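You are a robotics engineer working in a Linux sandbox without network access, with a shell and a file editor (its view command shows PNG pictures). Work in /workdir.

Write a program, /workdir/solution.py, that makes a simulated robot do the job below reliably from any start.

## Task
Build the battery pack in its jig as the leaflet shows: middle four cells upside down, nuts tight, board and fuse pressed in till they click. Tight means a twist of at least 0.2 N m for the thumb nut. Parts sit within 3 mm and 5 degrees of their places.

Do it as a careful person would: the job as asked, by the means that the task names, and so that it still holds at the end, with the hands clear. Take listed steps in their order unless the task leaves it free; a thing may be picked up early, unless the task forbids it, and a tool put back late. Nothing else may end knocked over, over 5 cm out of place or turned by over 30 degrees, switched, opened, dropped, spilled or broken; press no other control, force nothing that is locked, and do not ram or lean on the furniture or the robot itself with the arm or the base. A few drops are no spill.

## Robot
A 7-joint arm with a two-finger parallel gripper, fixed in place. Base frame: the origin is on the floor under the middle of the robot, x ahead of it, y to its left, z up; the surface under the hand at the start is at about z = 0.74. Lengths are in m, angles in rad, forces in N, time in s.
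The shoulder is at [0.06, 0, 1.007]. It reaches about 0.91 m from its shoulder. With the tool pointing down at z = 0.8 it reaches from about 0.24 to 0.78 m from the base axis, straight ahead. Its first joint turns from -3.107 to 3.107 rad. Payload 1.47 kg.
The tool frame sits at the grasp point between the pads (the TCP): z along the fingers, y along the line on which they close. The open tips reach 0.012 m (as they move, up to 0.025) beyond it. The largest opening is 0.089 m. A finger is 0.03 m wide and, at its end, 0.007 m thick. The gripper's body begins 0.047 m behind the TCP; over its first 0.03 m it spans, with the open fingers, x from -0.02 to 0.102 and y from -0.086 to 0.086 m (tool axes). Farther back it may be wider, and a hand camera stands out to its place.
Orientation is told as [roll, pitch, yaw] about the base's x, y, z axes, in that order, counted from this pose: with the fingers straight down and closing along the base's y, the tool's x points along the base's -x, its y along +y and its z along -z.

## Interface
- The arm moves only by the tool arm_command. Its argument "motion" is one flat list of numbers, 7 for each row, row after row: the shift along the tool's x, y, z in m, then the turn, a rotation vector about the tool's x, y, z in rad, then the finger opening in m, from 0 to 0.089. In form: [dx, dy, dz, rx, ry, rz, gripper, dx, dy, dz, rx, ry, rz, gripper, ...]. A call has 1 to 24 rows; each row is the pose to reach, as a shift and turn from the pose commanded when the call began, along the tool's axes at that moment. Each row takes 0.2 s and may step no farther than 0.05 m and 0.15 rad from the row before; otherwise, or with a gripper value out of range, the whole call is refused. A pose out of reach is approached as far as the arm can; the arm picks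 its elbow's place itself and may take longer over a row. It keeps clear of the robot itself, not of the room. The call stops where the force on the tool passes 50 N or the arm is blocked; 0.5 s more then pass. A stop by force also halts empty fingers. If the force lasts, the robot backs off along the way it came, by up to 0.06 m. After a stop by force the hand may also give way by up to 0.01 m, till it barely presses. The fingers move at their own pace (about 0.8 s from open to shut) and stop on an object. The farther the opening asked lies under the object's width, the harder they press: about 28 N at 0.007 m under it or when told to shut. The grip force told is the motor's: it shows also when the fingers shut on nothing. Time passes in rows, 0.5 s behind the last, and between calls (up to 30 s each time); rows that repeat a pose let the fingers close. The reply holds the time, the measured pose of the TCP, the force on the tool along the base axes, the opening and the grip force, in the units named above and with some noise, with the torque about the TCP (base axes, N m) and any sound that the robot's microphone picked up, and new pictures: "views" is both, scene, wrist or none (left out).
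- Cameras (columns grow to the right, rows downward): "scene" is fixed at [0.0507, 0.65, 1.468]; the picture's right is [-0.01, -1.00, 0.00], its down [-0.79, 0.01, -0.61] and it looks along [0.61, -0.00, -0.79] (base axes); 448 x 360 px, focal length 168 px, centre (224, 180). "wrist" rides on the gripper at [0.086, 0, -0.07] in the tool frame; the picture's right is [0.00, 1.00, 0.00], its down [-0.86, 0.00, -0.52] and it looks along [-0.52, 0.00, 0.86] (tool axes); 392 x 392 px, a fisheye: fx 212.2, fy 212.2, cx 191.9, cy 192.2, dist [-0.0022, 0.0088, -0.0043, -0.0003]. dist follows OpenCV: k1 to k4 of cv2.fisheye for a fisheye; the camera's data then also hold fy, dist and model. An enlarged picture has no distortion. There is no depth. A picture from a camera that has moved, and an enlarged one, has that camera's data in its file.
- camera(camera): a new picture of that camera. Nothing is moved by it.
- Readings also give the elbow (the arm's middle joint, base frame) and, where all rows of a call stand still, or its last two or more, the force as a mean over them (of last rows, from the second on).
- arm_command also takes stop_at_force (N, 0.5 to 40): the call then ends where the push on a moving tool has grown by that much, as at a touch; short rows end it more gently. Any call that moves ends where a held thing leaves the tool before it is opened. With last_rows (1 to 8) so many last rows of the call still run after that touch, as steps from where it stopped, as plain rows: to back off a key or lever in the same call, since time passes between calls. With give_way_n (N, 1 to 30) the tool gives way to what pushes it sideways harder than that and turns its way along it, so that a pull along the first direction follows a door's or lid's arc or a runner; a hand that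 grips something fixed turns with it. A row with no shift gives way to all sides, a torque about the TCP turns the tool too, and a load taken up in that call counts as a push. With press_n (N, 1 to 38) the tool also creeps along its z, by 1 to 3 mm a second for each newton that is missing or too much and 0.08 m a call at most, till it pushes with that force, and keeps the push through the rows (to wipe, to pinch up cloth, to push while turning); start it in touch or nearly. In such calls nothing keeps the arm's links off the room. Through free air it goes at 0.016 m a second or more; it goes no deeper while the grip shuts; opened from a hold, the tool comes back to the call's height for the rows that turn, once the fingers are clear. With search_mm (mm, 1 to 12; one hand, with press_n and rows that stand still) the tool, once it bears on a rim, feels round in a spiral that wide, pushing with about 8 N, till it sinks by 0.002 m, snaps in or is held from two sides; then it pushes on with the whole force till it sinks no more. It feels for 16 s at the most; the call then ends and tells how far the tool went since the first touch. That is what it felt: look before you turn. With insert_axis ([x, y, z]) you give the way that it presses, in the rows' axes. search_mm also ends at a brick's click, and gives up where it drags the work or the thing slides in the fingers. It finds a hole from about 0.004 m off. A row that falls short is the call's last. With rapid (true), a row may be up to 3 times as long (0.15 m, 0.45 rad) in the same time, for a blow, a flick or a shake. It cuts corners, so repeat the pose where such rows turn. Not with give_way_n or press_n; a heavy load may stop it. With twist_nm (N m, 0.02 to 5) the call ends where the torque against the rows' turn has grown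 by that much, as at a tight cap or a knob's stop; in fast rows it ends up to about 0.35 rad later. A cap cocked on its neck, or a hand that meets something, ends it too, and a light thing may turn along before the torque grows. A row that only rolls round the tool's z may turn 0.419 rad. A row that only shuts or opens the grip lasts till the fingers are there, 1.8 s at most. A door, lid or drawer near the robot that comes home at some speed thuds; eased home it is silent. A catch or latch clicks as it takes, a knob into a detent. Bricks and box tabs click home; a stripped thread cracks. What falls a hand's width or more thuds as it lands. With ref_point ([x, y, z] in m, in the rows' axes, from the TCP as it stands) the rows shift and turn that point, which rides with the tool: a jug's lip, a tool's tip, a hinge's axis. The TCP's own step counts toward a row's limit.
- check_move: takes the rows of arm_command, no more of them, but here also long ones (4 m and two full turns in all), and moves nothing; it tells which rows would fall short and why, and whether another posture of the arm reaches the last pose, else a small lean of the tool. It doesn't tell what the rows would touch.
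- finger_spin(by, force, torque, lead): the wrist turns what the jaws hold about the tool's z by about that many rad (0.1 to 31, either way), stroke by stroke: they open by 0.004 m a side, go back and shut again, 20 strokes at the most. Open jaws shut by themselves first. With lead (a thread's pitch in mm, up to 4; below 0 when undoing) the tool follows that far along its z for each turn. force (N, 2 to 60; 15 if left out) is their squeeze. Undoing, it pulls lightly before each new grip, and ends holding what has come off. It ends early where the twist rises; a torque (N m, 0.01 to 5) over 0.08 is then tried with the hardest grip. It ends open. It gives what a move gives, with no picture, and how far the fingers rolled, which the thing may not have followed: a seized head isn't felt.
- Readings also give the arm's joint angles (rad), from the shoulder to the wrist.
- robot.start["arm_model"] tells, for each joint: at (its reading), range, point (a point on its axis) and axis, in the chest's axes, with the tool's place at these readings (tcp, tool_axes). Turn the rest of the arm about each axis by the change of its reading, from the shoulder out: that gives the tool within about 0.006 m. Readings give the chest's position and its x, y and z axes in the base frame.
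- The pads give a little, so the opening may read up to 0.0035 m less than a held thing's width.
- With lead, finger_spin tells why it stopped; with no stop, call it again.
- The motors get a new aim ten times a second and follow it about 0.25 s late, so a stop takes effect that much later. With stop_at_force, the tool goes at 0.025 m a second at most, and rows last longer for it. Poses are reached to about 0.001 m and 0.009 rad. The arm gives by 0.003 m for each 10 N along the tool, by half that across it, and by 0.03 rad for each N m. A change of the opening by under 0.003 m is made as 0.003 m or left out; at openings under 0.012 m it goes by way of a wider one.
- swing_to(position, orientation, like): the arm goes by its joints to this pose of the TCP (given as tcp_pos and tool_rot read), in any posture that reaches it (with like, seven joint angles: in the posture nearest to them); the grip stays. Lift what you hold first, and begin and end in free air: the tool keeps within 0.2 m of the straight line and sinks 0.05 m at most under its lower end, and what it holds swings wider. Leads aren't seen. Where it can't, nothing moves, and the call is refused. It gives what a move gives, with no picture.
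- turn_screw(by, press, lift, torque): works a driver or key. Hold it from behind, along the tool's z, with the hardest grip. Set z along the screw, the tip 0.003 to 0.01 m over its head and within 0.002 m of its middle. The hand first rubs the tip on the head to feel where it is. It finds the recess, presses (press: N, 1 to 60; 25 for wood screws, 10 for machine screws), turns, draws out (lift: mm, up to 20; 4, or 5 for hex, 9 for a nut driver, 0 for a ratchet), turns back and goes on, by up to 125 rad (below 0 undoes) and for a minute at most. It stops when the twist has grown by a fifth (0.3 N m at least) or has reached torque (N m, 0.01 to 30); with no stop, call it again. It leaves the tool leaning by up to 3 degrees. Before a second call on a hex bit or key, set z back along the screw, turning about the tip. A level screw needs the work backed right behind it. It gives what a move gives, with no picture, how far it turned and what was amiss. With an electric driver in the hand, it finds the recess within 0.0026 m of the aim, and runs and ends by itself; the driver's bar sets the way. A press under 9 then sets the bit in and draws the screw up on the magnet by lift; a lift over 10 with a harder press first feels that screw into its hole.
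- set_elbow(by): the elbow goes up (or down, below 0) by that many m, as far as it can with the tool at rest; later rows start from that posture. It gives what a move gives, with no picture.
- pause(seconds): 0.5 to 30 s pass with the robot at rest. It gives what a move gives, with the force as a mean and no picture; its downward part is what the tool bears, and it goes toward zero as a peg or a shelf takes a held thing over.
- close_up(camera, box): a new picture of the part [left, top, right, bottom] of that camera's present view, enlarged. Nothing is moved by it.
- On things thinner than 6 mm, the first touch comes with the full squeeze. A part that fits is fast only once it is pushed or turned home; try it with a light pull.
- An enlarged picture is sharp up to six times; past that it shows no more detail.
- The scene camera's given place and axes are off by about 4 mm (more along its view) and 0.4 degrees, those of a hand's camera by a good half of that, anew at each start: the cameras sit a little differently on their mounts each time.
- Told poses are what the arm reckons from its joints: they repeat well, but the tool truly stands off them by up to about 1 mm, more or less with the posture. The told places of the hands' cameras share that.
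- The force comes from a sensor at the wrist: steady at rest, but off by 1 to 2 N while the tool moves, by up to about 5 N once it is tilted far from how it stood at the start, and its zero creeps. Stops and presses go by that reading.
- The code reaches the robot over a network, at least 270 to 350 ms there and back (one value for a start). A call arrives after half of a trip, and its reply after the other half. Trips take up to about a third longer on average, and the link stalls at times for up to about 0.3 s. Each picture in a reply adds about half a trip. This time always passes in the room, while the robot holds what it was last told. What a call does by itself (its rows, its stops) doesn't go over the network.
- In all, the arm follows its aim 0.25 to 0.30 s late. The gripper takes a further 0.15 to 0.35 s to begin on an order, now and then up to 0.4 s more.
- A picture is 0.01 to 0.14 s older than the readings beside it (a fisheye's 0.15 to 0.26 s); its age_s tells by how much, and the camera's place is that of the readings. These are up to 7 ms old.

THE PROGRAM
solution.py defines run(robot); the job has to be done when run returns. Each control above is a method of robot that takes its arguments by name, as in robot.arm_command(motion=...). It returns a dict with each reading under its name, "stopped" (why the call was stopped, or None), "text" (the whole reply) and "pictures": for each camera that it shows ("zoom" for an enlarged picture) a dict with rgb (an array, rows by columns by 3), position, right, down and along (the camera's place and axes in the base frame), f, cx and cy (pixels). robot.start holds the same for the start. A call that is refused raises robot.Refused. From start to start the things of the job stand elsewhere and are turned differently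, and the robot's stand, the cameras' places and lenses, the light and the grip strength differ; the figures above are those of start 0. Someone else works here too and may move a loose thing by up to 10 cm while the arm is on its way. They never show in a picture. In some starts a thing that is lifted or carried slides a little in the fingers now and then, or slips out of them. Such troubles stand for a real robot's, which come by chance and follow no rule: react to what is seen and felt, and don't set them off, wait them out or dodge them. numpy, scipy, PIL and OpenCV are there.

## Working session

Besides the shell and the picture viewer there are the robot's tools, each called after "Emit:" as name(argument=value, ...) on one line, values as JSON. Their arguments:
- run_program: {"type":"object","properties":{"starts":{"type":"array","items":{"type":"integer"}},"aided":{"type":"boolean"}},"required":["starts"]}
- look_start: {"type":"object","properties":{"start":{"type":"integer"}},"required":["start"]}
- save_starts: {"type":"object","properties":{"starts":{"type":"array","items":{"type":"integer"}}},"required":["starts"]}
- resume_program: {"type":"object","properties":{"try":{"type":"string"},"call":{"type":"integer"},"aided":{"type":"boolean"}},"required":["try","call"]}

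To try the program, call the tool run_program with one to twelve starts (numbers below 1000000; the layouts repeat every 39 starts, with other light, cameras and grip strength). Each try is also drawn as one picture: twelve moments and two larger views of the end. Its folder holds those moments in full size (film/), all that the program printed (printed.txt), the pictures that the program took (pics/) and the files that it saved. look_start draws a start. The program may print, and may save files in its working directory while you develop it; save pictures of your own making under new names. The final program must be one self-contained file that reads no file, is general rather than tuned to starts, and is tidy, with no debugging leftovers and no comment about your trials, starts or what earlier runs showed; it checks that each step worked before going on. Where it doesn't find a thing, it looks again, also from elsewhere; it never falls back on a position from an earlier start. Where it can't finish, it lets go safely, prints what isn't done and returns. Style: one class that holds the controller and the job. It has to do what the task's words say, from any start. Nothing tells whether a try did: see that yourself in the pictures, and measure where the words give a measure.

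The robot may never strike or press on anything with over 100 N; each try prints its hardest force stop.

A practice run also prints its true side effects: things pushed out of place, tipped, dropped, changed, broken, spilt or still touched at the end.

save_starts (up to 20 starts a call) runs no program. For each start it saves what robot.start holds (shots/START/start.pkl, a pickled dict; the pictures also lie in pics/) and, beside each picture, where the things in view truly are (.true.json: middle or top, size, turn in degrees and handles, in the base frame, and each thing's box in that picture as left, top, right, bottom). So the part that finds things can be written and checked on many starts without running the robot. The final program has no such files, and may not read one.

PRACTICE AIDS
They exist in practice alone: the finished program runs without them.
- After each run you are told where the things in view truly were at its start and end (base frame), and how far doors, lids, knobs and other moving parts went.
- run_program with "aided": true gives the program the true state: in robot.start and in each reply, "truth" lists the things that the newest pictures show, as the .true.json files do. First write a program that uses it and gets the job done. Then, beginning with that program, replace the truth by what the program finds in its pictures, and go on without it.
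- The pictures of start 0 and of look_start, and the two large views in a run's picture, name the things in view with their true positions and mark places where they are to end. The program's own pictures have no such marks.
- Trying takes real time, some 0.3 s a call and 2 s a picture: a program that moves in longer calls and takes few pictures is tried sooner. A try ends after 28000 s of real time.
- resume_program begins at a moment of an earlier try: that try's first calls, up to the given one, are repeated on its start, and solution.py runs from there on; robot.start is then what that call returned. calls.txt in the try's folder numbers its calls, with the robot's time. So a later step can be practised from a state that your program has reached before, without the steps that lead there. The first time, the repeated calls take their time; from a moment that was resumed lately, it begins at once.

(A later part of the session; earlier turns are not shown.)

```bash
cd /workdir; cat src/3_vision.py
```

```text
# ---------------------------------------------------------------- pictures

MAT_COLOUR = np.array([76, 130, 102]) / 255
PLAN_REACH = 0.42
PERCHED = [0.005, 0.005, 0.005, 0.1, 0.1, 0.1]


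def camera_pose(picture):
    T = np.eye(4)
    T[:3, :3] = Rotation.from_matrix(np.c_[picture["right"], picture["down"], picture["along"]]).as_matrix()
    T[:3, 3] = picture["position"]
    return T


def make_view(picture, camera):
    return SimpleNamespace(image=picture["rgb"].astype(np.float32) / 255, camera=camera, blockers=[],
                           f=np.array([picture["f"], picture.get("fy", picture["f"])]),
                           centre=np.array([picture["cx"], picture["cy"]]) - 0.5,
                           dist=picture["dist"] if picture.get("model") == "fisheye" else None)


def bent(dist, angle):
    return np.polyval([*dist[::-1], 1], angle ** 2)


def project(view, points):
    p = (points - view.camera[:3, 3]) @ view.camera[:3, :3]
    if view.dist is None:
        return view.centre + view.f * p[..., :2] / np.maximum(p[..., 2:], 1e-6)
    radius = norm(p[..., :2], axis=-1, keepdims=True) + 1e-12
    angle = np.arctan2(radius, p[..., 2:])
    return view.centre + view.f * p[..., :2] / radius * angle * bent(view.dist, np.minimum(angle, 1.3))


def rays(view, pixels):
    """Unit rays through these pixels, in the camera's axes."""
    xy = (pixels - view.centre) / view.f
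    radius = norm(xy, axis=-1, keepdims=True) + 1e-12
    angle = np.arctan(radius) if view.dist is None else radius / bent(view.dist, radius / bent(view.dist, radius))
    return np.concatenate([xy / radius * np.sin(angle), np.cos(angle)], -1)


def in_picture(view, points):
    pixels = project(view, points)
    inside = (pixels > 4).all(-1) & (pixels < np.array(view.image.shape[1::-1]) - 5).all(-1)
    return inside if view.dist is None else inside & (norm(pixels - view.centre, axis=-1) < 1.0 * view.f[0])


def hidden(blockers, eye, points):
    """Which points are hidden from the eye by these blockers, each a thing, its pose and its solids."""
    result = np.zeros(points.shape[:-1], bool)
    for _, T, solids in blockers:
        back = inv(T)
        local_eye, local = apply(back, eye), apply(back, points)
        for solid in solids:
            result |= hides(solid, local_eye, local)
    return result


def in_sight(view, points, owner=None):
    """Which points are in the picture and hidden by nothing that is known, but for their owner."""
    others = [entry for entry in view.blockers if entry[0] is not owner or owner is None]
    return in_picture(view, points) & ~hidden(others, view.camera[:3, 3], points)


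def steep(view, points, slope):
    """Which points lie no farther aside of the camera than this many times their depth under it."""
    way = points - view.camera[:3, 3]
    return norm(way[:, :2], axis=1) < -way[:, 2] * slope


def colours_of(image):
    """The colour class of each pixel, with the green mat as the standard for cast and exposure."""
    r, g, b = np.moveaxis(image, -1, 0)
    green = (g > 1.3 * r) & (g > 1.08 * b) & (g > 0.2)
    if green.sum() > 2000:
        image = image * (MAT_COLOUR / np.median(image[green], 0)).astype(np.float32)
    hue, strength, value = np.moveaxis(cv2.cvtColor(image, cv2.COLOR_RGB2HSV), -1, 0)
    classes = np.array([RED, ORANGE, YELLOW, OTHER, MAT, TEAL, BLUE, OTHER, RED], np.uint16)
    colours = classes[np.digitize(hue, [11, 36, 70, 115, 170, 203, 250, 330])]
    colours[strength < 0.23] = GREY
    colours[(value < 0.2) | ((value < 0.38) & (strength < 0.3))] = DARK
    return colours


def shows(view, points, colours):
    """The share of these points that show one of these colours."""
    pixels = project(view, points)[None].astype(np.float32)
    return (cv2.remap(colours_of(view.image), pixels, None, cv2.INTER_NEAREST) & colours > 0).mean()


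def plan_of(view, covered):
    """The picture's colours laid out on the table's plane, a mm to a pixel; 0 where nothing shows."""
    steps = np.arange(-PLAN_REACH, PLAN_REACH, MM)
    x, y = np.meshgrid(steps + view.camera[0, 3], steps + view.camera[1, 3], indexing="ij")
    pixels = project(view, np.stack([x, y, np.full_like(x, TABLE)], -1)).astype(np.float32)
    shown = cv2.remap((~covered).astype(np.uint8), pixels, None, cv2.INTER_NEAREST) > 0
    image = cv2.remap(cv2.GaussianBlur(view.image, (0, 0), 0.5), pixels, None, cv2.INTER_LINEAR)
    colours = colours_of(image * shown[..., None]) * shown
    colours[[0, -1]] = colours[:, [0, -1]] = 0
    return colours


def on_plan(view, places, heights):
    """The plan's colours for points at these places (x + iy) and heights."""
    eye, last = view.camera[:3, 3], len(view.plan) - 1
    scale = (eye[2] - TABLE) / np.maximum(eye[2] - heights, 0.01) / MM
    at = (places - eye[0] - 1j * eye[1]) * scale + (PLAN_REACH / MM + 0.5) * (1 + 1j)
    return view.plan[np.clip(at.real, 0, last).astype(int), np.clip(at.imag, 0, last).astype(int)]


def match(view, points, colours, spots, yaws):
    """The share of these marks that show their colours, for each spot and yaw."""
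    places = (points[:, 0] + 1j * points[:, 1]) * np.exp(1j * yaws)[:, None] + spots @ [[1], [1j]]
    shown = on_plan(view, places, points[:, 2])
    return ((shown & colours) > 0).sum(1) / np.maximum((shown > 0).sum(1), 0.75 * len(points))


def candidates(view, part, height, least):
    """Poses, best first, at which the marks of a part resting at this height agree with the view."""
    rest, symmetry = raised(part.rest, height), part.symmetry if upright(part.rest) else 1
    marks = [(apply(rest, points), colours) for points, colours in part.marks]
    (anchor, *_), colour = marks[0]
    size = max(norm(points[:, :2], axis=1).max() for points, _ in marks)
    stride = int(np.clip(size / 0.012, 2, 6))
    area = (view.plan & colour > 0).astype(np.uint8)
    if size > 0.03:
        area -= cv2.erode(area, np.ones((19, 19), np.uint8))
    eye = view.camera[:3, 3]
    seeds = np.argwhere(area[::stride, ::stride]) * stride * MM - PLAN_REACH
    seeds = seeds * (eye[2] - anchor[2]) / (eye[2] - TABLE) + eye[:2]
    count = int(np.clip(size / 0.0012, 24, 120)) // symmetry if symmetry else 1
    yaws = np.repeat(turns(count) / max(symmetry, 1), len(seeds))
    arm = (anchor[0] + 1j * anchor[1]) * np.exp(1j * yaws)
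    spots, score = np.tile(seeds, (count, 1)) - np.c_[arm.real, arm.imag], np.ones(len(yaws))
    for group in marks:
        score = score * match(view, *group, spots, yaws)
        spots, yaws, score = spots[score > least], yaws[score > least], score[score > least]
    found = []
    while len(score) and len(found) < 20:
        best = score.argmax()
        near = norm(spots - spots[best], axis=1) < max(0.5 * size, 0.012)
        turn = wrap((yaws - yaws[best]) * symmetry) / max(symmetry, 1)
        alike = near & (score > 0.85 * score[best]) & (np.abs(turn) < 0.4)
        found.append((score[best], pose(*spots[alike].mean(0), 0, yaws[best] + turn[alike].mean()) @ rest))
        spots, yaws, score = spots[~near], yaws[~near], score[~near]
    return found


def agreement(views, part, poses):
    """How well a part's marks show their colours in all the views, for each of these poses."""
    score = np.clip(poses[:, 2, :3] @ part.rest[2, :3], 0, 1)
    for view, (points, colours) in product(views, part.marks):
        x, y, z = np.moveaxis(poses[:, :3, :3] @ points.T + poses[:, :3, 3:], 1, 0)
        score = score * (0.1 + 0.9 * (on_plan(view, x + 1j * y, z) & colours > 0).mean(1))
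    return score


def perches(views, part, near):
    """The poses, high up or leaning and near a point, at which a part agrees best with these views."""
    starts = [(score, T) for view, height in product(views, np.arange(0.01, 0.11, 0.015))
              for score, T in candidates(view, part, TABLE + height, 0.15)[:5] if apart(T, pose(*near)) < 0.2]
    random, middle, found = np.random.default_rng(0), pose(*part.corners.mean(0)), []
    steps = [np.array([middle @ twist(step) @ inv(middle) for step in random.normal(0, size, (60, 6)) * PERCHED])
             for size in np.geomspace(2, 0.15, 14)]
    for _, T in sorted(starts, key=lambda start: -start[0])[:30]:
        poses = T[None]
        for step in steps:
            poses = np.vstack([poses, *(poses[:, None] @ step)])
            poses = poses[np.argsort(-agreement(views, part, poses))[:5]]
        found.append(poses[0])
    return sorted(found, key=lambda T: -agreement(views, part, T[None])[0])[:8]


def stray_teal(views, points):
    """For each point, how much the views speak for teal there that no drawing and no known cell explains."""
    shown = [on_plan(view, points[:, 0] + 1j * points[:, 1], points[:, 2]) for view in views]
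    likely = (np.equal(shown, TEAL).sum(0) > 0) & (np.equal(shown, MAT).sum(0) < 2)
    merit, points = np.where(likely, 0.0, -1.0), points[likely]
    for view, colours in zip(views, shown):
        eye, colours = view.camera[:3, 3], colours[likely]
        known = [entry for entry in view.blockers if entry[0] and not entry[0].doubts]
        behind = eye + (points - eye) * ((TABLE - eye[2]) / (points[:, 2:] - eye[2]))
        explained = hidden([entry for entry in known if entry[0].part in (CELL, LYING_CELL, LEAFLET)], eye, behind)
        value = np.select([colours == TEAL, colours == 0, colours & (DARK | GREY | RED) > 0],
                          [1 - 0.75 * explained, 0, -0.4], -1)
        merit[likely] += value * ~hidden(known, eye, points) / len(views)
    return np.maximum(merit, -0.3)


def stray_cells(views, near):
    """The poses near a point, best first and at any slope, at which a cell would explain stray teal."""
    xs = np.arange(-220, 221, 5)
    points = grid(xs, xs, np.arange(0, 125, 5)) + [*near[:2], TABLE]
    merit = gaussian_filter(stray_teal(views, points).reshape(len(xs), len(xs), -1), 1.0)
    middles = points[np.argsort(-merit.ravel())[:600]]
    attitudes = np.array([pose(yaw=yaw) @ pitch(90 - slope) for slope in range(0, 91, 10)
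                          for yaw in turns(max(1, round(36 * np.cos(np.radians(slope)))))])
    lines = middles[:, None, None] + attitudes[:, None, :3, 2] * np.linspace(-0.026, 0.026, 7)[:, None]
    scores = map_coordinates(merit, np.moveaxis(lines - points[0], -1, 0) / 0.005, order=1, cval=-0.3).mean(2)
    found = []
    while len(found) < 6 and scores.max() > 0.05:
        i, k = np.unravel_index(scores.argmax(), scores.shape)
        found.append(pose(*middles[i]) @ attitudes[k])
        if not found[1:]: print('   stray', scores.max().round(2), middles[i], attitudes[k][:3, 2].round(2))  #DBG
        scores[np.ix_(norm(middles - middles[i], axis=1) < 0.012,
                      np.abs(attitudes[:, :3, 2] @ attitudes[k, :3, 2]) > 0.95)] = -1
    return [T @ twist([0, 0, 0, flip, 0, 0]) @ pose(z=-0.04) for T, flip in product(found, (0, np.pi))]


def trace(view, thing, T, reach):
    """Seeks a thing's edges in a view, within reach (m) of where the pose T puts them.

    Gives the edge points that are in sight, for each the normal (camera axes) of the plane of sight
    through the edge that was found, and whether one was found.
    """
    eye = view.camera[:3, 3]
    rows = np.vstack(thing.part.edges(apply(inv(T), eye) / MM))
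    rows = rows[in_sight(view, apply(T, rows[:, :3]), thing)]
    if not len(rows):
        return rows[:, :3], rows[:, :3], np.zeros(0, bool)
    points = apply(T, rows[:, :3])
    pixels = project(view, points)
    along = project(view, points + 1e-4 * rows[:, 3:6] @ T[:3, :3].T) - pixels
    along /= norm(along, axis=1, keepdims=True) + 1e-12
    across = along[:, ::-1] * [1, -1]
    outward = project(view, points + 1e-4 * rows[:, 6:9] @ T[:3, :3].T) - pixels
    across *= np.where((outward * across).sum(1, keepdims=True) < 0, -1, 1)
    reach = max(1.5, reach * view.f[0] / norm(points - eye, axis=1).mean())
    offsets = np.arange(-reach - 1.5, reach + 1.6, 0.5)
    at = pixels[:, None] + offsets[:, None] * across[:, None]
    profile = sum(cv2.remap(view.image, (at + k * along[:, None]).astype(np.float32), None, cv2.INTER_CUBIC)
                  for k in (-1, 0, 1)) / 3
    step, offsets = profile[:, :-4] - profile[:, 4:], offsets[3:-3]
    step = np.where(rows[:, 9:].any(1)[:, None], (step * rows[:, None, 9:]).sum(2), norm(step, axis=2) / 1.7)
    before, here, after = step[:, :-2], step[:, 1:-1], step[:, 2:]
    peaks = here * (here >= before) * (here > after)
    best = np.arange(len(rows)), (peaks * np.exp(-0.5 * (offsets / reach) ** 2)).argmax(1)
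    bend = np.minimum(before[best] - 2 * here[best] + after[best], -1e-6)
    hit = pixels + (offsets[best[1]] + np.clip((before[best] - after[best]) / bend, -1, 1) / 4)[:, None] * across
    normals = np.cross(rays(view, hit - along), rays(view, hit + along))
    return rows[:, :3], normals / (norm(normals, axis=1, keepdims=True) + 1e-12), peaks[best] > 0.035


def misses(view, T, points, normals):
    """By how many pixels points miss their planes of sight, and how a twist of the base frame about
    its origin changes that."""
    points, normals = apply(T, points), normals @ view.camera[:3, :3].T
    way = points - view.camera[:3, 3]
    scale = view.f[0] / norm(way, axis=1)
    return (way * normals).sum(1) * scale, points, normals * scale[:, None]


def slopes(frame, points, normals):
    """The change of the misses with a twist of the points in this frame."""
    return np.c_[normals @ frame[:3, :3], np.cross(points - frame[:3, 3], normals) @ frame[:3, :3]]


def weights(view, miss, found, points, reach):
    width = np.maximum(0.6, 0.35 * reach * view.f[0] / norm(points - view.camera[:3, 3], axis=1))
    return found / (1 + (miss / width) ** 2) ** 2 / width ** 2


def fit(views, thing, T, slack, reach=0.004, frame=None):
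    """Fits a thing's edges to views, from the pose T on. Gives the pose and the share of edges met.

    slack tells how far it may shift and turn on each axis of the frame (else: level, at the thing).
    """
    frame = pose(*T[:3, 3]) if frame is None else frame
    stiffness, change = 1 / np.maximum(slack, 1e-7) ** 2, np.zeros(6)
    start = inv(frame) @ T
    for reach in np.geomspace(reach, 0.0005, 4):
        traces = [trace(view, thing, T, reach) for view in views]
        for _ in range(4):
            normal, pull, met = np.diag(stiffness), -stiffness * change, []
            for view, (local, normals, found) in zip(views, traces):
                miss, points, normals = misses(view, T, local, normals)
                J = slopes(frame @ pose(*change[:3]), points, normals)
                w = weights(view, miss, found, points, reach) * min(1, 12 / max(len(miss), 1))
                normal, pull = normal + J.T @ (J * w[:, None]), pull - J.T @ (w * miss)
                met += list(found & (np.abs(miss) < 0.6 + view.f[0] / 1000))
            change = change + np.linalg.solve(normal, pull)
            T = frame @ twist(change) @ start
    return T, sum(met) / max(len(met), 15)


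def best_fit(view, thing, guesses, slack, reach):
    return max((fit([view], thing, guess, slack, reach) for guess in guesses), key=lambda result: result[1])


def fit_cells(views, guesses):
    """Poses of a cell, with their shares, that are fitted from these guesses and then either way round."""
    cell = SimpleNamespace(part=LYING_CELL)
    rough = sorted((fit(views, cell, T, PERCHED, 0.007) for T in guesses), key=lambda result: -result[1])
    return [fit(views, cell, T @ flip @ pose(z=along), PERCHED)
            for (T, _), flip, along in product(rough[:3], (np.eye(4), UPSIDE_DOWN), (0, 0.005, -0.005))]


def on_sight(view, T, point, height):
    """A pose, shifted along the line of sight through one of its points till that point is at this height."""
    seen = apply(T, point)
    way = view.camera[:3, 3] - seen
    return pose(*way / way[2] * (height - seen[2])) @ T


def nut_guesses(view, T):
    """Poses on its hub, head and edge at which a nut would show about where it does at the pose T."""
    seen, floor = apply(T, [0, 0, 0.0095]), apply(T, NUT.corners)[:, 2].min()
    way, guesses = view.camera[:3, 3] - seen, []
    for rest, yaws in ((NUT.rest, [0]), (ON_HEAD, [0]), (ON_EDGE, turns(12))):
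        place = seen + way / way[2] * (floor + apply(rest, [0, 0, 0.0095])[2] - seen[2])
        guesses += [pose(*(place + shift)[:2], floor, yaw) @ rest
                    for yaw, shift in product(yaws, [np.zeros(3), *circle(4.5, 0, 6 if len(yaws) == 1 else 3)])]
    return guesses


def patch_planes(view, colours, near):
    """Outward normals of planes of sight that touch the patch of these colours next to a point."""
    mask = cv2.morphologyEx((colours_of(view.image) & colours > 0).astype(np.uint8), cv2.MORPH_OPEN, np.ones((5, 5)))
    _, labels, stats, middles = cv2.connectedComponentsWithStats(mask)
    merit = stats[1:, cv2.CC_STAT_AREA] / (norm(middles[1:] - project(view, near), axis=1) + 40) ** 2
    if not len(merit):
        return np.zeros((0, 3))
    pixels, outs = np.argwhere(labels == merit.argmax() + 1)[:, ::-1], circle(1 / MM, 0, 24)[:, :2]
    rim, along = pixels[(pixels @ outs.T).argmax(0)], outs[:, ::-1] * [1, -1]
    normals = np.cross(rays(view, rim - along), rays(view, rim + along))
    return normals / norm(normals, axis=1, keepdims=True) @ view.camera[:3, :3].T


def fit_block(views, half, colours, near):
    """The pose of a block, with these half sizes, that fills its patches in the views, and its miss (m)."""
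    normals = [patch_planes(view, colours, near) for view in views]
    if min(map(len, normals)) == 0:
        return pose(*near), np.inf
    offsets = np.concatenate([n @ view.camera[:3, 3] for n, view in zip(normals, views)])
    normals, attitudes = np.vstack(normals), Rotation.random(20000, random_state=0).as_matrix()
    offsets = offsets - np.abs(normals @ attitudes) @ half
    middles = offsets @ np.linalg.pinv(normals).T
    miss = np.abs(middles @ normals.T - offsets).mean(1)
    T = pose(*middles[miss.argmin()])
    T[:3, :3] = attitudes[miss.argmin()]
    return T, miss.min()


def fit_mount(views, jig):
    """Fits the jig's pose and the error of the camera's mount to views from several sides.

    Each view also gets a small error of its own, as the arm doesn't stand quite where it reckons.
    """
    told, T, error = [view.camera for view in views], jig.pose, np.zeros((len(views) + 1, 6))
    slack = np.r_[[0.01] * 3, 1e-7, 1e-7, 0.05, [0.002] * 3, [0.004] * 3,
                  np.tile([0.0002] * 3 + [0.0003] * 3, len(views))]
    guesses = [pose(*shift) @ T for shift in grid((-7, 0, 7), (-7, 0, 7), [0])]
    apparent = [best_fit(view, jig, guesses, [0.005, 0.005, 0.005, 0.005, 0.005, 0.05], 0.005)[0] for view in views]
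    traces = [trace(view, jig, seen, 0.001) for view, seen in zip(views, apparent)]
    for reach in (0.02, 0.002, 0.001, 0.0006, 0.0005):
        for _ in range(4):
            normal, pull, met = np.diag(1 / slack ** 2), -np.r_[np.zeros(6), error.ravel()] / slack ** 2, []
            for k, (view, (local, normals, found)) in enumerate(zip(views, traces)):
                miss, points, normals = misses(view, T, local, normals)
                J = np.zeros((len(miss), len(slack)))
                J[:, :6] = slopes(T, points, normals)
                J[:, 6:12] = J[:, 12 + 6 * k:18 + 6 * k] = -slopes(view.camera, points, normals)
                w = weights(view, miss, found, points, reach)
                normal, pull = normal + J.T @ (J * w[:, None]), pull - J.T @ (w * miss)
                met += list(found & (np.abs(miss) < 1))
            change = np.linalg.solve(normal, pull)
            T, error = T @ twist(change[:6]), error + change[6:].reshape(-1, 6)
            for view, camera, own in zip(views, told, error[1:]):
                view.camera = camera @ twist(error[0] + own)
        traces = [trace(view, jig, T, min(reach, 0.001)) for view in views]
    print('mount', (error[0] * 1000).round(2), 'own', np.abs(error[1:] * 1000).max(0).round(2))  #DBG
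    return T, twist(error[0]), np.mean(met)
```

```bash
cd /workdir; cat src/4_arm.py
```

```text
# ---------------------------------------------------------------- the job

CRUISE = TABLE + 0.135
HOVER = 0.06
ATTEMPTS = 7
SPARE = 0.013
RAKE = 0.012
MAP_STEP, MAP_REACH = 0.004, 1.1
FIXED = (LEAFLET, JIG, TRAY, REST)
CARRIERS = (LID, UPPER, BOARD)
SINGLE = (*CARRIERS, LONG_STRIP, SHORT_STRIP)
ON_SURFACE = [0.01, 0.01, 0.0002, 0.002, 0.002, 0.2]
ANYHOW = [0.005, 0.005, 0.005, 0.1, 0.1, 0.2]
LEANING = [0.003, 0.003, 0.0004, 0.04, 0.04, 0.01]
IN_PLACE = [0.001, 0.001, 0.0004, 0.005, 0.005, 0.01]
GIVE = np.array([0.00015, 0.00015, 0.0003])
PROBES = [(0, 0), (1.4, 0), (-1.4, 0), (0, 1.4), (0, -1.4), (2.8, 0), (-2.8, 0), (2, 2), (-2, -2), (2, -2), (-2, 2)]
TIGHT = 0.35
SEEN = 0.25


class PackBuilder:
    """Drives the arm, keeps a map of the things on the table and builds the pack.

    A step that doesn't work out raises RuntimeError and is then tried again.
    """

    def __init__(self, robot):
        self.robot, self.arm = robot, arm_of(robot.start)
        self.things, self.shunned, self.avoided = [], [], []
        self.jig = self.held = self.grasp = self.lost = None
        self.clicked, self.idle, self.bias = False, np.zeros(3), np.zeros(3)
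        self.mat = np.zeros((round(2 * MAP_REACH / MAP_STEP),) * 2, bool)
        self.note(robot.start)
        self.aim, self.opening = self.tool, OPEN
        self.lens = robot.start["pictures"]["wrist"]
        self.mount, self.mount_error = inv(self.tool) @ camera_pose(self.lens), np.eye(4)

    # ------------------------------------------------------------ moving

    def note(self, reply):
        self.tool = pose(*reply["tcp_pos"] + self.bias)
        self.tool[:3, :3] = Rotation.from_euler("xyz", reply["tool_rot"]).as_matrix() @ FINGERS_DOWN
        self.joints, self.gap = np.array(reply["joint angles"]), reply["finger_gap"]
        self.force = np.array(reply["contact_force"])
        self.clicked |= any(sound in str(reply.get("heard")) for sound in ("snap", "click"))
        if self.held:
            self.held.pose = self.tool @ inv(self.grasp.tool)
        return reply

    def rebias(self, bias):
        """Sets by how much the tool stands off its readings. That differs with the arm's posture."""
        shift, self.bias = pose(*bias - self.bias), bias
        self.tool, self.aim = shift @ self.tool, shift @ self.aim
        if self.held:
            self.held.pose = self.tool @ inv(self.grasp.tool)

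    def call(self, control, **arguments):
        """Runs one of the robot's controls that move, and notes its readings."""
        try:
            return self.note(getattr(self.robot, control)(**arguments))
        except self.robot.Refused as refusal:
            raise RuntimeError(f"{control} was refused: {refusal}") from None

    def follow(self, way, **options):
        """Goes through these poses, a row for each. Gives the reply; "stopped" tells of a stop."""
        for first in range(0, len(way), 24):
            rows = [[*untwist(inv(self.aim) @ T), self.opening] for T in way[first:first + 24]]
            reply = self.call("arm_command", motion=np.ravel(rows).tolist(), **options)
            self.aim = way[first + len(rows) - 1]
            if reply["stopped"] or norm(self.aim[:3, 3] - self.tool[:3, 3]) > 0.002:
                self.aim = self.tool
            if reply["stopped"]:
                break
        if self.held and (self.is_empty(self.grasp) or "left the tool" in (reply["stopped"] or "")):
            self.forget(self.held)
            self.lost, self.held = self.held, None
            raise RuntimeError(f"the {self.lost.part.name} slipped out of the fingers")
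        return reply

    def is_empty(self, grasp):
        """Whether the fingers have closed farther than they can with this grasp."""
        return self.gap < max(grasp.width - 0.0045, grasp.width / 4)

    def line(self, start, goal, pace):
        step = untwist(inv(start) @ goal)
        count = int(np.ceil(max(norm(step[:3]) / pace, norm(step[3:]) / 0.12, 0.5)))
        return [start @ twist(step * k / count) for k in range(1, count + 1)]

    def move(self, goal, pace=0.03):
        """Goes straight to a pose through free air."""
        for _ in range(2):
            stopped = self.follow(self.line(self.aim, goal, pace))["stopped"]
            if stopped or norm(goal[:3, 3] - self.tool[:3, 3]) < 0.002:
                break
        if stopped or norm(goal[:3, 3] - self.tool[:3, 3]) > 0.005:
            self.shunned.append(goal)
            raise RuntimeError(f"the arm didn't get where it should: {stopped}")

    def feel(self, goal, force=6, pace=0.003):
        """Goes straight down to a pose, or till it touches something. Gives how far it stayed short."""
        self.idle = self.force
        self.follow(self.line(self.aim, goal, pace), stop_at_force=force)
        return self.tool[2, 3] - goal[2, 3]

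    def way_to(self, goal):
        """The level way that the load's origin, or else the tool, has left to go to this pose of the tool."""
        return apply(goal - self.tool, inv(self.grasp.tool)[:3, 3] if self.held else np.zeros(3))[:2]

    def push(self, force, way=0.01, over=None):
        """Presses down with this force, or till the tool has sunk by way.

        The tool gives way to the sides; only a little, if it is to stay over a pose. A load that is
        far too great is taken off straight back along the arm's strain.
        """
        floor = self.tool[2, 3] - way
        for _ in range(16):
            excess = self.force - self.idle - [0, 0, force]
            if (abs(excess[2]) < 2.5 and (over is not None or norm(excess[:2]) < 4.5)) or self.tool[2, 3] < floor:
                break
            step = self.tool[:3, :3] @ (GIVE * (excess @ self.tool[:3, :3]))
            if over is not None:
                step[:2] = 0.4 * step[:2] + 0.7 * self.way_to(over)
            step[2] = np.clip(step[2], -0.003, 0.008)
            if excess[2] > 8:
                strain = (self.tool - self.aim)[:3, 3]
                step = max(step, strain * excess[2] / (force + excess[2]), key=lambda step: step[2])
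            aim = pose(*step) @ self.aim
            if not self.follow(self.line(self.aim, aim, 0.015))["stopped"]:
                self.aim = aim

    def settle(self, goal, within=0.00035):
        """Comes down to a pose anew till it is met closely, as the arm leaves out very small steps."""
        aim, self.idle = goal, self.force
        for attempt in range(8):
            error = self.way_to(goal)
            there = abs(goal[2, 3] - self.tool[2, 3]) < MM and angle_between(goal, self.tool) < 0.007
            if there and norm(error) < within * (1 + attempt / 8):
                return
            aim = pose(*error * (0, 0.8, 0.4)[min(attempt, 2)]) @ aim
            aside = pose(0.002, -0.002, 0.006) @ aim @ pose(yaw=0.02 * (-1) ** attempt)
            self.follow([aside, aside, raised(aim, 0.005), raised(aim, 0.003), raised(aim, 0.0015), aim])
            if self.force[2] > self.idle[2] + 5:
                self.aim = aim
                self.move(raised(aim, 0.01))
                raise RuntimeError("the hand met something where there should be room")

    def grip(self, opening):
        self.opening = float(np.clip(opening, 0, OPEN))
        self.follow([self.aim])

    def aloft(self, tool):
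        """A pose over this one at which the hand and its load clear all but the leaflet, as far as it is in reach."""
        lift = max(0.0, CRUISE - self.body(tool)[:, 2].min())
        inward = self.arm.points[0, :2] - tool[:2, 3]
        for share, way in product((1, 0.6, 0.3), (0, 0.01, -0.01, 0.02, -0.02, 0.04, -0.04, 0.07, -0.07)):
            over = pose(*inward / norm(inward) * way * share, lift * share) @ tool
            if posture(self.arm, over) is not None:
                return over
        return tool

    def swing(self, goal, splits=3):
        """Goes to a pose by the joints, by way of further poses if need be. Tells whether it found a way."""
        joints = posture(self.arm, goal)
        if joints is None:
            return False
        way = [forward(self.arm, angles)[0] for angles in np.linspace(self.joints, joints, 17)]
        if self.is_clear(way[1:-1], 0.015):
            angles = Rotation.from_matrix(goal[:3, :3] @ FINGERS_DOWN).as_euler("xyz")
            try:
                reply = self.call("swing_to", position=goal[:3, 3].tolist(), orientation=angles.tolist(),
                                  like=joints.tolist())
            except RuntimeError:
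                pass
            else:
                self.rebias(np.zeros(3))
                self.aim = self.tool if reply["stopped"] else goal
                if reply["stopped"]:
                    self.follow([self.aim])
                    raise RuntimeError(f"a swing was stopped: {reply['stopped']}")
                return True
        middle, shoulder = way[8].copy(), self.arm.points[0, :2]
        out = (way[0][:2, 3] + goal[:2, 3]) / 2 - shoulder
        middle[:2, 3] = shoulder + out * np.clip(norm(out), 0.42, 0.52) / norm(out)
        middle[2, 3] = max(way[0][2, 3], goal[2, 3]) + 0.02
        return splits > 0 and self.swing(self.aloft(middle), splits - 1) and self.swing(goal, splits - 1)

    def travel(self, goal):
        """Goes to a pose: straight where it is near and the way is clear, else up, across and down."""
        near = apart(self.aim, goal) < 0.12 and angle_between(self.aim, goal) < 0.3
        if not (near and self.is_clear(self.line(self.aim, goal, 0.01), 0.006)):
            self.rise()
            if not (self.swing(self.aloft(goal)) or self.draw_back() and self.swing(self.aloft(goal))):
                self.shunned.append(goal)
                raise RuntimeError("there is no clear way to a pose")
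        if norm(untwist(inv(self.aim) @ goal)) > 1e-4:
            self.move(goal)

    def draw_back(self):
        """Draws the hand straight back towards the robot, out of a tight place. Tells whether there was a way."""
        inward = self.arm.points[0, :2] - self.aim[:2, 3]
        least = min(0.01, self.room(self.body(self.aim)) - MM)
        for length, turn in product((0.15, 0.07), (0, 0.5, -0.5, 1, -1)):
            goal = pose(*apply(pose(yaw=turn), [*inward / norm(inward) * length, 0.02])) @ self.aim
            if posture(self.arm, goal) is not None and self.is_clear(self.line(self.aim, goal, 0.01), least):
                self.move(goal)
                return True
        return False

    def rise(self):
        over = self.aloft(self.aim)
        if over[2, 3] > self.aim[2, 3] + 0.005:
            self.move(over)

    # ------------------------------------------------------------ room for the hand

    def body(self, tool):
        """Points on the hand and on what it holds, with the tool at this pose."""
        points = list(hand_skin(round(self.gap, 3)))
        if self.held:
            points.append(apply(inv(self.grasp.tool), self.held.part.skin))
        return apply(tool, np.vstack(points))

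    def room(self, points, own=None):
        """The least distance, up to 3 cm, of these points from the table and the things on the map."""
        least = min(0.03, points[:, 2].min() - TABLE)
        for thing in self.things:
            if thing is not own and thing is not self.held and thing.part is not TUMBLED:
                ends = apply(thing.pose, thing.part.corners)
                near = points[((points > ends.min(0) - least) & (points < ends.max(0) + least)).all(1)]
                if len(near):
                    near = apply(inv(thing.pose), near)
                    least = min(least, *[distance_to(solid, near).min() for solid in thing.part.solids])
        return least

    def is_clear(self, way, margin):
        return all(self.room(self.body(tool)) > margin for tool in way)

    def has_room(self, tool, width, spare, own=None):
        """Whether the hand, gripping this width and opened by spare, keeps clear of everything."""
        for gap in (width + spare, width):
            fingers, rest = (apply(tool, points) for points in hand_skin(round(gap, 3)))
            if self.room(fingers + [0, 0, 0.0015], own) < 0.002 or self.room(rest, own) < 0.007:
                return False
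        return True

    def reaches(self, tool):
        """Whether the arm gets to this pose and to the one from which it comes down to it."""
        if any(apart(tool, bad) < 0.02 and angle_between(tool, bad) < 0.1 for bad in self.shunned):
            return False
        low = posture(self.arm, tool)
        high = None if low is None else posture(self.arm, raised(tool, HOVER))
        return high is not None and np.abs(high - low).max() < 0.8

    def equals(self, part, T):
        """The poses that a part's symmetry makes the same as T."""
        return [T @ pose(yaw=yaw) for yaw in turns((part.symmetry or 24) if upright(T) else 1)]

    def ways_to_take(self, thing, grasps, shift=np.eye(4)):
        """The poses of a (shifted) thing, grasps and openings with which the hand can take it, best first."""
        for grasp in grasps:
            poses = [T for T in self.equals(thing.part, shift @ thing.pose) if self.reaches(T @ grasp.tool)]
            poses.sort(key=lambda T: angle_between(T @ grasp.tool, self.aim))
            for spare, T in product((SPARE + 0.005, SPARE, SPARE - 0.006), poses):
                if self.has_room(T @ grasp.tool, grasp.width, spare, thing):
                    yield T, grasp, min(spare, SPARE)

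    def free_spots(self, size):
        """Places on the mat, in easy reach, with this much room around them; the roomiest first."""
        free = self.mat.astype(np.uint8)
        for thing in self.things:
            if thing is not self.held:
                corners = (apply(thing.pose, thing.part.corners)[:, 1::-1] + MAP_REACH) / MAP_STEP
                cv2.fillConvexPoly(free, cv2.convexHull(corners.astype(np.int32)), 0)
        for spot in self.avoided:
            cv2.circle(free, [int(v) for v in (spot[::-1] + MAP_REACH) / MAP_STEP], 3, 0, -1)
        room = cv2.distanceTransform(free, cv2.DIST_L2, 5)[::5, ::5] * MAP_STEP
        spots, room = np.argwhere(room > size) * 5 * MAP_STEP - MAP_REACH, room[room > size]
        radius = norm(spots - self.arm.points[0, :2], axis=1)
        cost = 0.05 * norm(spots - self.jig.pose[:2, 3], axis=1) - np.minimum(room, 0.08)
        easy = (radius > 0.33) & (radius < 0.62)
        return spots[easy][cost[easy].argsort()][:60]
```

```bash
cd /workdir; cat src/5_see.py
```

```text
    # ------------------------------------------------------------ looking

    def view_of(self, picture):
        """A view of a new picture. From here on the tool's place is reckoned from the camera's."""
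        self.rebias(self.bias + (camera_pose(picture) @ inv(self.mount) - self.tool)[:3, 3])
        view = make_view(picture, camera_pose(picture) @ self.mount_error)
        view.blockers = [(None, self.tool, hand_solids(self.gap))]
        view.blockers += [(thing, thing.pose, thing.part.solids) for thing in self.things]
        return view

    def close_up(self, points):
        """An enlarged view of the place of these points, taken once the arm has come to rest."""
        self.call("pause", seconds=0.5)
        pixels = project(make_view(self.lens, self.tool @ self.mount @ self.mount_error), points)
        size = len(self.lens["rgb"])
        half = np.clip(np.ptp(pixels, axis=0).max() / 2 + 10, size / 12, size / 2 - 30)
        middle = np.clip((pixels.min(0) + pixels.max(0)) / 2, half, size - half)
        reply = self.robot.close_up(camera="wrist", box=[int(v) for v in (*middle - half, *middle + half)])
        return self.view_of(reply["pictures"]["zoom"])

    def viewpoint(self, target, heading, tilt, distance):
        """The tool's pose at which the camera looks at a point from this far."""
        tool = tool_pose(0, 0, 0, heading, tilt)
        return pose(*(target - apply(tool @ self.mount, [0, 0, distance]))) @ tool

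    def viewpoints(self, target, distance):
        """The free poses from which the camera looks down at a point, the handiest first."""
        tools = [self.viewpoint(target, heading_of(self.aim) + turn, tilt, distance)
                 for tilt in (15, 0, 30, 45, 60) for turn in sorted(wrap(turns(12)), key=abs)]
        tools = [tool for tool in tools if self.reaches(tool) and self.is_clear([tool], 0.015)]
        if not tools:
            raise RuntimeError("a thing lies where it can't be looked at")
        return tools

    def covered(self, view):
        """The pixels that show the hand, its load or the fisheye's rim."""
        size = len(view.image)
        steps = np.arange(1.5, size, 4)
        pixels = np.stack(np.meshgrid(steps, steps), -1)
        near = [entry for entry in view.blockers if not entry[0] or entry[0] is self.held]
        mask = hidden(near, view.camera[:3, 3], apply(view.camera, 0.5 * rays(view, pixels)))
        mask |= norm(pixels - view.centre, axis=-1) > view.f[0]
        mask = cv2.resize(mask.astype(np.uint8), (size, size), interpolation=cv2.INTER_NEAREST)
        return cv2.dilate(mask, np.ones((7, 7), np.uint8)) > 0

    def look(self):
        """Takes a picture and brings the map up to date with it."""
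        view = self.view_of(self.robot.camera(camera="wrist")["pictures"]["wrist"])
        view.plan = plan_of(view, self.covered(view))
        seen = np.argwhere(view.plan[::2, ::2] == MAT) * 2 * MM - PLAN_REACH + view.camera[:2, 3]
        self.mat[self.on_map(seen)] = True
        view.blockers = [entry for entry in view.blockers if not entry[0] or not self.is_loose(entry[0])]
        for part in SOUGHT:
            if part is not JIG or not self.jig:
                self.update(view, part)
                view.blockers += [(thing, thing.pose, part.solids) for thing in self.loose(part)]
        return view

    def on_map(self, places):
        return tuple(np.clip((places + MAP_REACH) / MAP_STEP, 0, len(self.mat) - 1).astype(int).T)

    def is_loose(self, thing):
        return not thing.in_pack and thing is not self.held

    def loose(self, part):
        return [thing for thing in self.things if thing.part.name == part.name and self.is_loose(thing)]

    def add(self, part, T, score=1.0):
        self.things.append(SimpleNamespace(part=part, pose=T, score=score, doubts=0, in_pack=False))
        return self.things[-1]

    def forget(self, thing):
        self.things = [other for other in self.things if other is not thing]

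    def update(self, view, part):
        """Moves, adds and drops the map's things of one kind by what a view shows."""
        found = []
        for score, T in candidates(view, part, TABLE + 0.018 * (part is LID), 0.45):
            T = self.grounded(view, part, T)
            anchors = apply(T, part.marks[0][0]) + [0, 0, 0.002]
            if (in_sight(view, anchors) & steep(view, anchors, 1.4)).mean() > 0.6 and not self.clashes(part, T):
                found.append((score, T))
        middle, size = part.corners.mean(0), np.ptp(part.corners, axis=0)[:2].max()
        top = middle + [0, 0, 0.035 * (part is CELL)]
        for thing in self.loose(part):
            place = apply(thing.pose, top)
            away = [norm(apply(on_sight(view, T, top, place[2]) if thing.score > 1 else T, top) - place) for _, T in found]
            if away and min(away) < max(0.012, 0.15 * size):
                score, T = found.pop(int(np.argmin(away)))
                if score > part.sure and (score > thing.score or min(away) > 0.0035):
                    thing.part, thing.score = part, score
                    thing.pose = self.refined(view, thing, T)
            elif part not in FIXED and (self.in_plain_sight(view, thing) or self.clashes(part, thing.pose)):
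                self.forget(thing)
                self.trace_('gone', thing)  #DBG
        for score, T in found:
            if score > part.sure:
                thing = self.add(part, T, score)
                thing.pose = self.refined(view, thing, T)
                self.trace_('new', thing)  #DBG
        for thing in sorted(self.loose(part), key=lambda thing: (thing.doubts, -thing.score))[1:]:
            if part in FIXED or (part in SINGLE and thing.score < 0.9):
                self.forget(thing)
        for lid in self.loose(LID) if part is LID else ():
            rest = (self.loose(REST) or [self.add(REST, lid.pose)])[0]
            rest.pose = lid.pose if apart(rest.pose, lid.pose) < 0.015 else rest.pose

    def clashes(self, part, T):
        """Whether a part at this pose would stand inside a big thing that stays put, or is a piece of another.

        A leaflet that turns its back on the robot is the table's edge.
        """
        if part is LEAFLET:
            return apply(inv(T), self.arm.points[0])[1] > 0
        if part in FIXED or part is LID:
            return False
        if part is TUMBLED and any(norm(apply(thing.pose, points)[:, :2] - T[:2, 3], axis=1).min() < 0.023
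                                   for thing in self.things for points, colours in thing.part.marks[:1]
                                   if colours & (RED | ORANGE) and thing.part is not TUMBLED):
            return True
        points = apply(T, part.skin)
        inside = [distance_to(solid, apply(inv(thing.pose), points)) < 0 for thing in self.things
                  if thing.part in FIXED and (thing.part, part) != (TRAY, CELL) for solid in thing.part.solids]
        return np.any(inside, 0).mean() > 0.15

    def refined(self, view, thing, T):
        return fit([view], thing, T, ON_SURFACE, 0.005)[0] if len(thing.part.skin) > 100 else T

    def in_plain_sight(self, view, thing):
        points = apply(thing.pose, np.vstack([points for points, _ in thing.part.marks]))
        shown = on_plan(view, points[:, 0] + 1j * points[:, 1], points[:, 2]) > 0
        return (in_sight(view, points + [0, 0, 0.002], thing) & steep(view, points, 1.0) & shown).mean() > 0.95

    def grounded(self, view, part, T):
        """A pose at a thing's usual height, moved along the line of sight onto what it lies on."""
        mark = part.marks[0][0].mean(0)
        if part is LID and any(distance_to(REST.solids[0], apply(inv(rest.pose), [T[:3, 3]])) > 0.015
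                               for rest in self.loose(REST)):
            return on_sight(view, T, mark, TABLE + mark[2])
        if part in FIXED or part is LID:
            return T
        for carrier in [thing for kind in CARRIERS + (TRAY, REST) if kind is not part for thing in self.loose(kind)]:
            middle, half, _ = carrier.part.solids[0]
            if carrier.part is TRAY and part is CELL:
                sunk = on_sight(view, T, mark, TABLE + 0.004 + mark[2])
                if norm(apply(carrier.pose, TRAY_HOLES) - sunk[:3, 3], axis=1).min() < 0.009:
                    return sunk
            on_top = on_sight(view, T, mark, apply(T, mark)[2] + carrier.pose[2, 3] + middle[2] + half[2] - TABLE)
            if (np.abs(apply(inv(carrier.pose) @ on_top, mark) - middle)[:2] < half[:2]).all():
                return on_top
        return T

    def measure(self, thing):
        """Measures a loose thing in a close-up. Tells whether it is what the map takes it for."""
        part, T = thing.part, thing.pose
        view, guesses = self.close_up(apply(T, part.corners)), [T]
        if part is SHORT_STRIP:
            guesses.append(T @ CROSSWISE)
        if part is LYING_CELL:
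            guesses = [max((T, T @ UPSIDE_DOWN), key=lambda T: shows(view, apply(T, BAND), DARK))]
        if part is CELL:
            guesses += [on_sight(view, T, [0, 0, 0.07], TABLE + 0.07 + height) for height in (0, 0.004, 0.022)]
        if part is LID:
            guesses = [on_sight(view, T, point, TABLE + height)
                       for point, height in product(grid((0, -112, 112), [0], [0]), (0.018, 0))]
        if part.name == NUT.name:
            guesses = nut_guesses(view, T)
        T, share = max((best_fit(view, thing, guesses, ON_SURFACE, reach) for reach in (0.003, 0.007)),
                       key=lambda result: result[1])
        if share < 0.7:
            tilted, more = fit([view], thing, T, ANYHOW)
            T, share = (tilted, more) if more > share + 0.15 else (T, share)
        self.debug('measure', view, thing, T, share)  #DBG
        if share > 0.5:
            thing.pose, thing.score = T, 2.0
            if part.name == NUT.name:
                thing.part = min((NUT, NUT_ON_EDGE, NUT_ON_HEAD), key=lambda way: abs(way.rest[2, 2] - T[2, 2]))
        return share > 0.5

    def views_round(self, point, distance, take_view):
        """Takes views of a point from three sides, as far apart as they can be with the point in sight."""
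        others = [(thing, thing.pose, thing.part.solids) for thing in self.things
                  if away_from(thing, point[None]) > 0.003]
        tools, views = self.viewpoints(point, distance), []
        tools = [tool for tool in tools if not hidden(others, (tool @ self.mount)[:3, 3], point[None])[0]] or tools
        self.opening = OPEN
        for _ in range(3):
            away = [min((apart(tool @ self.mount, view.camera) for view in views), default=0) for tool in tools]
            self.travel(tools[np.argmax(away)])
            views.append(take_view())
        return views

    def is_missing(self, part):
        """Whether the map has, beyond doubt, fewer of a part than the pack takes."""
        names = [part.name] + [CELL.name] * (part is LYING_CELL) + [TUMBLED.name] * (part is FUSE)
        count = sum(thing.part.name in names and not thing.doubts for thing in self.things)
        return count < {LYING_CELL.name: len(POCKETS), NUT.name: len(STUDS)}.get(part.name, 1)

    def find_perched(self, part, near):
        """Looks round a point for a part that has come to lie on or against something; gives it if there is one."""
        views, middle = self.views_round(np.r_[near[:2], TABLE + 0.04], 0.26, self.look), part.corners.mean(0)
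        if part is LYING_CELL:
            return self.find_stray_cell(views, near) if self.is_missing(part) else None
        fits = [fit(views, SimpleNamespace(part=part), T, PERCHED, 0.005) for T in perches(views, part, near)]
        self.dump(views, part, near, fits)  #DBG
        for T, share in sorted(fits, key=lambda result: -result[1]):
            if share > 0.65 and apply(T - part.rest, middle)[2] > TABLE + 0.006 and not self.clashes(part, T):
                return self.replace(self.loose(part), part, T)
        return None

    def find_stray_cell(self, views, near):
        """A cell, at any slope, that these views of a point show and that isn't on the map, if there is one."""
        middle, guesses = CELL.corners.mean(0), stray_cells(views, near)
        if guesses:
            views = views + self.views_round(apply(guesses[0], middle), 0.22, self.look)
        fits = fit_cells(views, stray_cells(views, near) + perches(views, LYING_CELL, near))
        self.dump(views, LYING_CELL, near, fits)  #DBG
        for T, share in sorted(fits, key=lambda result: -result[1]):
            if share > 0.55 and all(thing.doubts or away_from(thing, apply(T, [middle])) > 0 for thing in self.things):
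                T = T @ pose(yaw=np.arctan2(-T[2, 1], -T[2, 0]))
                return self.replace(self.loose(CELL) + self.loose(LYING_CELL), CELL if T[2, 2] > 0.9 else LYING_CELL, T)
        return None

    def replace(self, things, part, T):
        """Puts a part on the map instead of those of these things that are about where it is."""
        for thing in things:
            if norm(apply(T - thing.pose, part.corners.mean(0))) < 0.023:
                self.forget(thing)
        return self.add(part, T, 2.0)

    def measure_tumbled(self, fuse):
        """Looks at a fuse from three sides and notes it as tumbled. Gives its body's axes; None if it is none."""
        middle = apply(fuse.pose, fuse.part.corners.mean(0))
        views = self.views_round(middle, 0.19, lambda: self.close_up(middle + grid((-25, 25), (-25, 25), [0])))
        T, miss = min((fit_block(views, FUSE_BODY, colours, middle) for colours in (ORANGE, ORANGE | YELLOW)),
                      key=lambda result: result[1])
        print('   tumbled', self.robot.n, T[:3].round(3).tolist(), miss)  #DBG
        if miss > MM:
            fuse.doubts += 1
            return None
        self.things = [thing for thing in self.things if thing.part not in (FUSE, TUMBLED)] + [fuse]
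        fuse.part, fuse.pose = TUMBLED, pose(*T[:3, 3])
        return T[:3, :3].T

    def check_hold(self, view=None):
        """Looks at the held thing and corrects where it is taken to sit in the fingers."""
        view = view or self.close_up(apply(self.held.pose, self.held.part.corners))
        pinch = self.tool @ pose(z=tip_of(self.gap) - 0.006)
        slacks = ([0.0005, 0.0003, 0.0005, 0.003, 0.006, 0.004], [0.003, 0.0005, 0.004, 0.03, 0.1, 0.01])
        T, share = fit([view], self.held, self.held.pose, slacks[0], 0.002, pinch)
        best = share + 0.15
        for slide, turn in product((0, 0.005), (0, 8, -8)) if share < 0.65 else ():
            guess = raised(pinch @ pitch(turn) @ inv(pinch) @ self.held.pose, -slide)
            slipped, more = fit([view], self.held, guess, slacks[1], 0.004, pinch)
            if more > best:
                T, share, best = slipped, more, more
        self.debug('hold', view, self.held, T, share, pinch)  #DBG
        self.held.pose, self.grasp = T, SimpleNamespace(tool=inv(T) @ self.tool, width=self.grasp.width)
        return share > 0.35

    def find_socket(self, seat):
        """Measures the held fuse and its socket in one close-up. Gives the fuse's seat as it shows there."""
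        view = self.close_up(np.vstack([apply(self.held.pose, FUSE.corners), apply(seat, SOCKET.corners)]))
        if not self.check_hold(view):
            raise RuntimeError("the fuse doesn't sit in the fingers as it should")
        view.blockers = [entry for entry in view.blockers if not entry[0] or entry[0] is self.held]
        socket, guesses = SimpleNamespace(part=SOCKET, pose=seat), [raised(seat, way * MM) for way in (0, 0.8, -0.8)]
        T, share = best_fit(view, socket, guesses, [0.0008] * 3 + [0.001, 0.001, 0.003], 0.0012)
        self.debug('socket', view, socket, T, share, seat)  #DBG
        return T if share > 0.6 else seat

    def sits(self, thing, target):
        """Measures a thing in the pack in a close-up. Tells whether it is at its place."""
        view = self.close_up(apply(target, thing.part.corners))
        T, share = fit([view], thing, target, IN_PLACE, 0.002)
        best = max(share + 0.2, 0.6)
        for slack, reach in ((LEANING, 0.004), (ANYHOW, 0.006)):
            if share < 0.55:
                askew, more = fit([view], thing, target, slack, reach)
                T, share = (askew, more) if more > best else (T, share)
        T = T if share >= 0.55 else target
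        self.debug('sits', view, thing, T, share)  #DBG
        thing.pose, thing.score, way, turn = T, share, 0.0027, 4.5
        if thing.part in (CELL, LYING_CELL):
            top, way, turn = T if T[2, 2] > 0 else T @ UPSIDE_DOWN, 0.004, 6
            if (shows(view, apply(top, circle(6.8, 70, 16)), RED) > 0.25) != (T[2, 2] > 0):
                return False
        return (share > SEEN and norm(apply(T - target, thing.part.corners.mean(0))) < way
                and angle_between(T, target) < np.radians(turn))

    def sits_as_seen_from_above(self, thing, target):
        self.travel(self.viewpoints(apply(target, thing.part.corners.mean(0)), 0.22)[0])
        return self.sits(thing, target)

    def is_seated(self, thing, target):
        return self.sits(thing, target) or self.sits_as_seen_from_above(thing, target)

    def survey(self, wide=False):
        """Looks over the table from a fan of places; wide, also from others, near and far."""
        out = self.jig.pose[:2, 3] - self.arm.points[0, :2]
        fan = [(turn, 0.52, 1.02, 20) for turn in (40, 20, 0, -20, -40)]
        if wide:
            fan = [(turn, radius, 0.98, tilt) for radius, tilt, turns_ in (
                (0.56, 20, range(-60, 61, 20)), (0.34, 0, range(70, -71, -28))) for turn in turns_]
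        if wrap(self.joints[0] - np.arctan2(out[1], out[0])) < 0:
            fan.reverse()
        for turn, radius, height, tilt in fan:
            self.look_from(np.arctan2(out[1], out[0]) + np.radians(turn), radius, height, tilt)

    def look_from(self, azimuth, radius, height, tilt):
        """Looks outwards and down from a place that is told from the shoulder, if the hand gets there."""
        place = self.arm.points[0, :2] + radius * np.array([np.cos(azimuth), np.sin(azimuth)])
        tool = tool_pose(*place, height, azimuth, tilt)
        if self.reaches(tool) and self.is_clear([tool], 0.025):
            with suppress(RuntimeError):
                self.travel(tool)
            self.look()

    def find_jig(self):
        """Looks for the jig, first where the mat shows, then farther and farther round."""
        self.look()
        shoulder, searched = self.arm.points[0, :2], False
        for turn, radius in zip((0, -20, 20, 0, -15, 15, -45, 45, -80, 80), [0.44] * 3 + [0.55] * 3 + [0.44] * 4):
            known = [thing.pose[:2, 3] for thing in self.loose(JIG)] or np.argwhere(self.mat) * MAP_STEP - MAP_REACH
            out = (np.mean(known, 0) if len(known) else self.tool[:2, 3]) - shoulder
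            azimuth = np.arctan2(out[1], out[0]) + np.radians(turn if searched or not self.loose(JIG) else 0)
            searched = bool(self.loose(JIG))
            self.look_from(azimuth, radius, 1.05, 26)
            if self.loose(JIG) and self.loose(LEAFLET):
                return
        if not self.loose(JIG):
            raise RuntimeError("the jig isn't to be seen")

    def calibrate(self):
        """Measures the jig from several sides, and with it how the camera sits on its mount."""
        jig = self.loose(JIG)[0]
        middle, views, mounts = apply(jig.pose, [0, 0, 0.03]), [], []
        out = middle[:2] - self.arm.points[0, :2]
        self.mount_error = np.eye(4)
        for turn, tilt in ((-2.7, 0), (-1.6, 0), (0, 30), (0, -12), (1.6, 0), (2.7, 0)):
            tool = self.viewpoint(middle, np.arctan2(out[1], out[0]) + turn, tilt, 0.25)
            if self.reaches(tool) and self.is_clear([tool], 0.02):
                self.travel(tool)
                views.append(self.close_up(apply(jig.pose, grid((-112, 112), (-28, 28), [26]))))
                mounts.append(untwist(inv(pose(*-self.bias) @ self.tool @ self.mount) @ views[-1].camera))
        T, error, share = fit_mount(views, jig)
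        for view in views[2:3]: self.debug('jig', view, jig, T, share)  #DBG
        if len(views) < 3 or share < 0.6:
            raise RuntimeError("the jig couldn't be measured")
        self.things = [thing for thing in self.things if thing.part in FIXED and thing.part is not REST]
        self.mount = self.mount @ twist(np.mean(mounts, 0))
        self.jig, self.mount_error, jig.pose, jig.in_pack = jig, error, T, True
```

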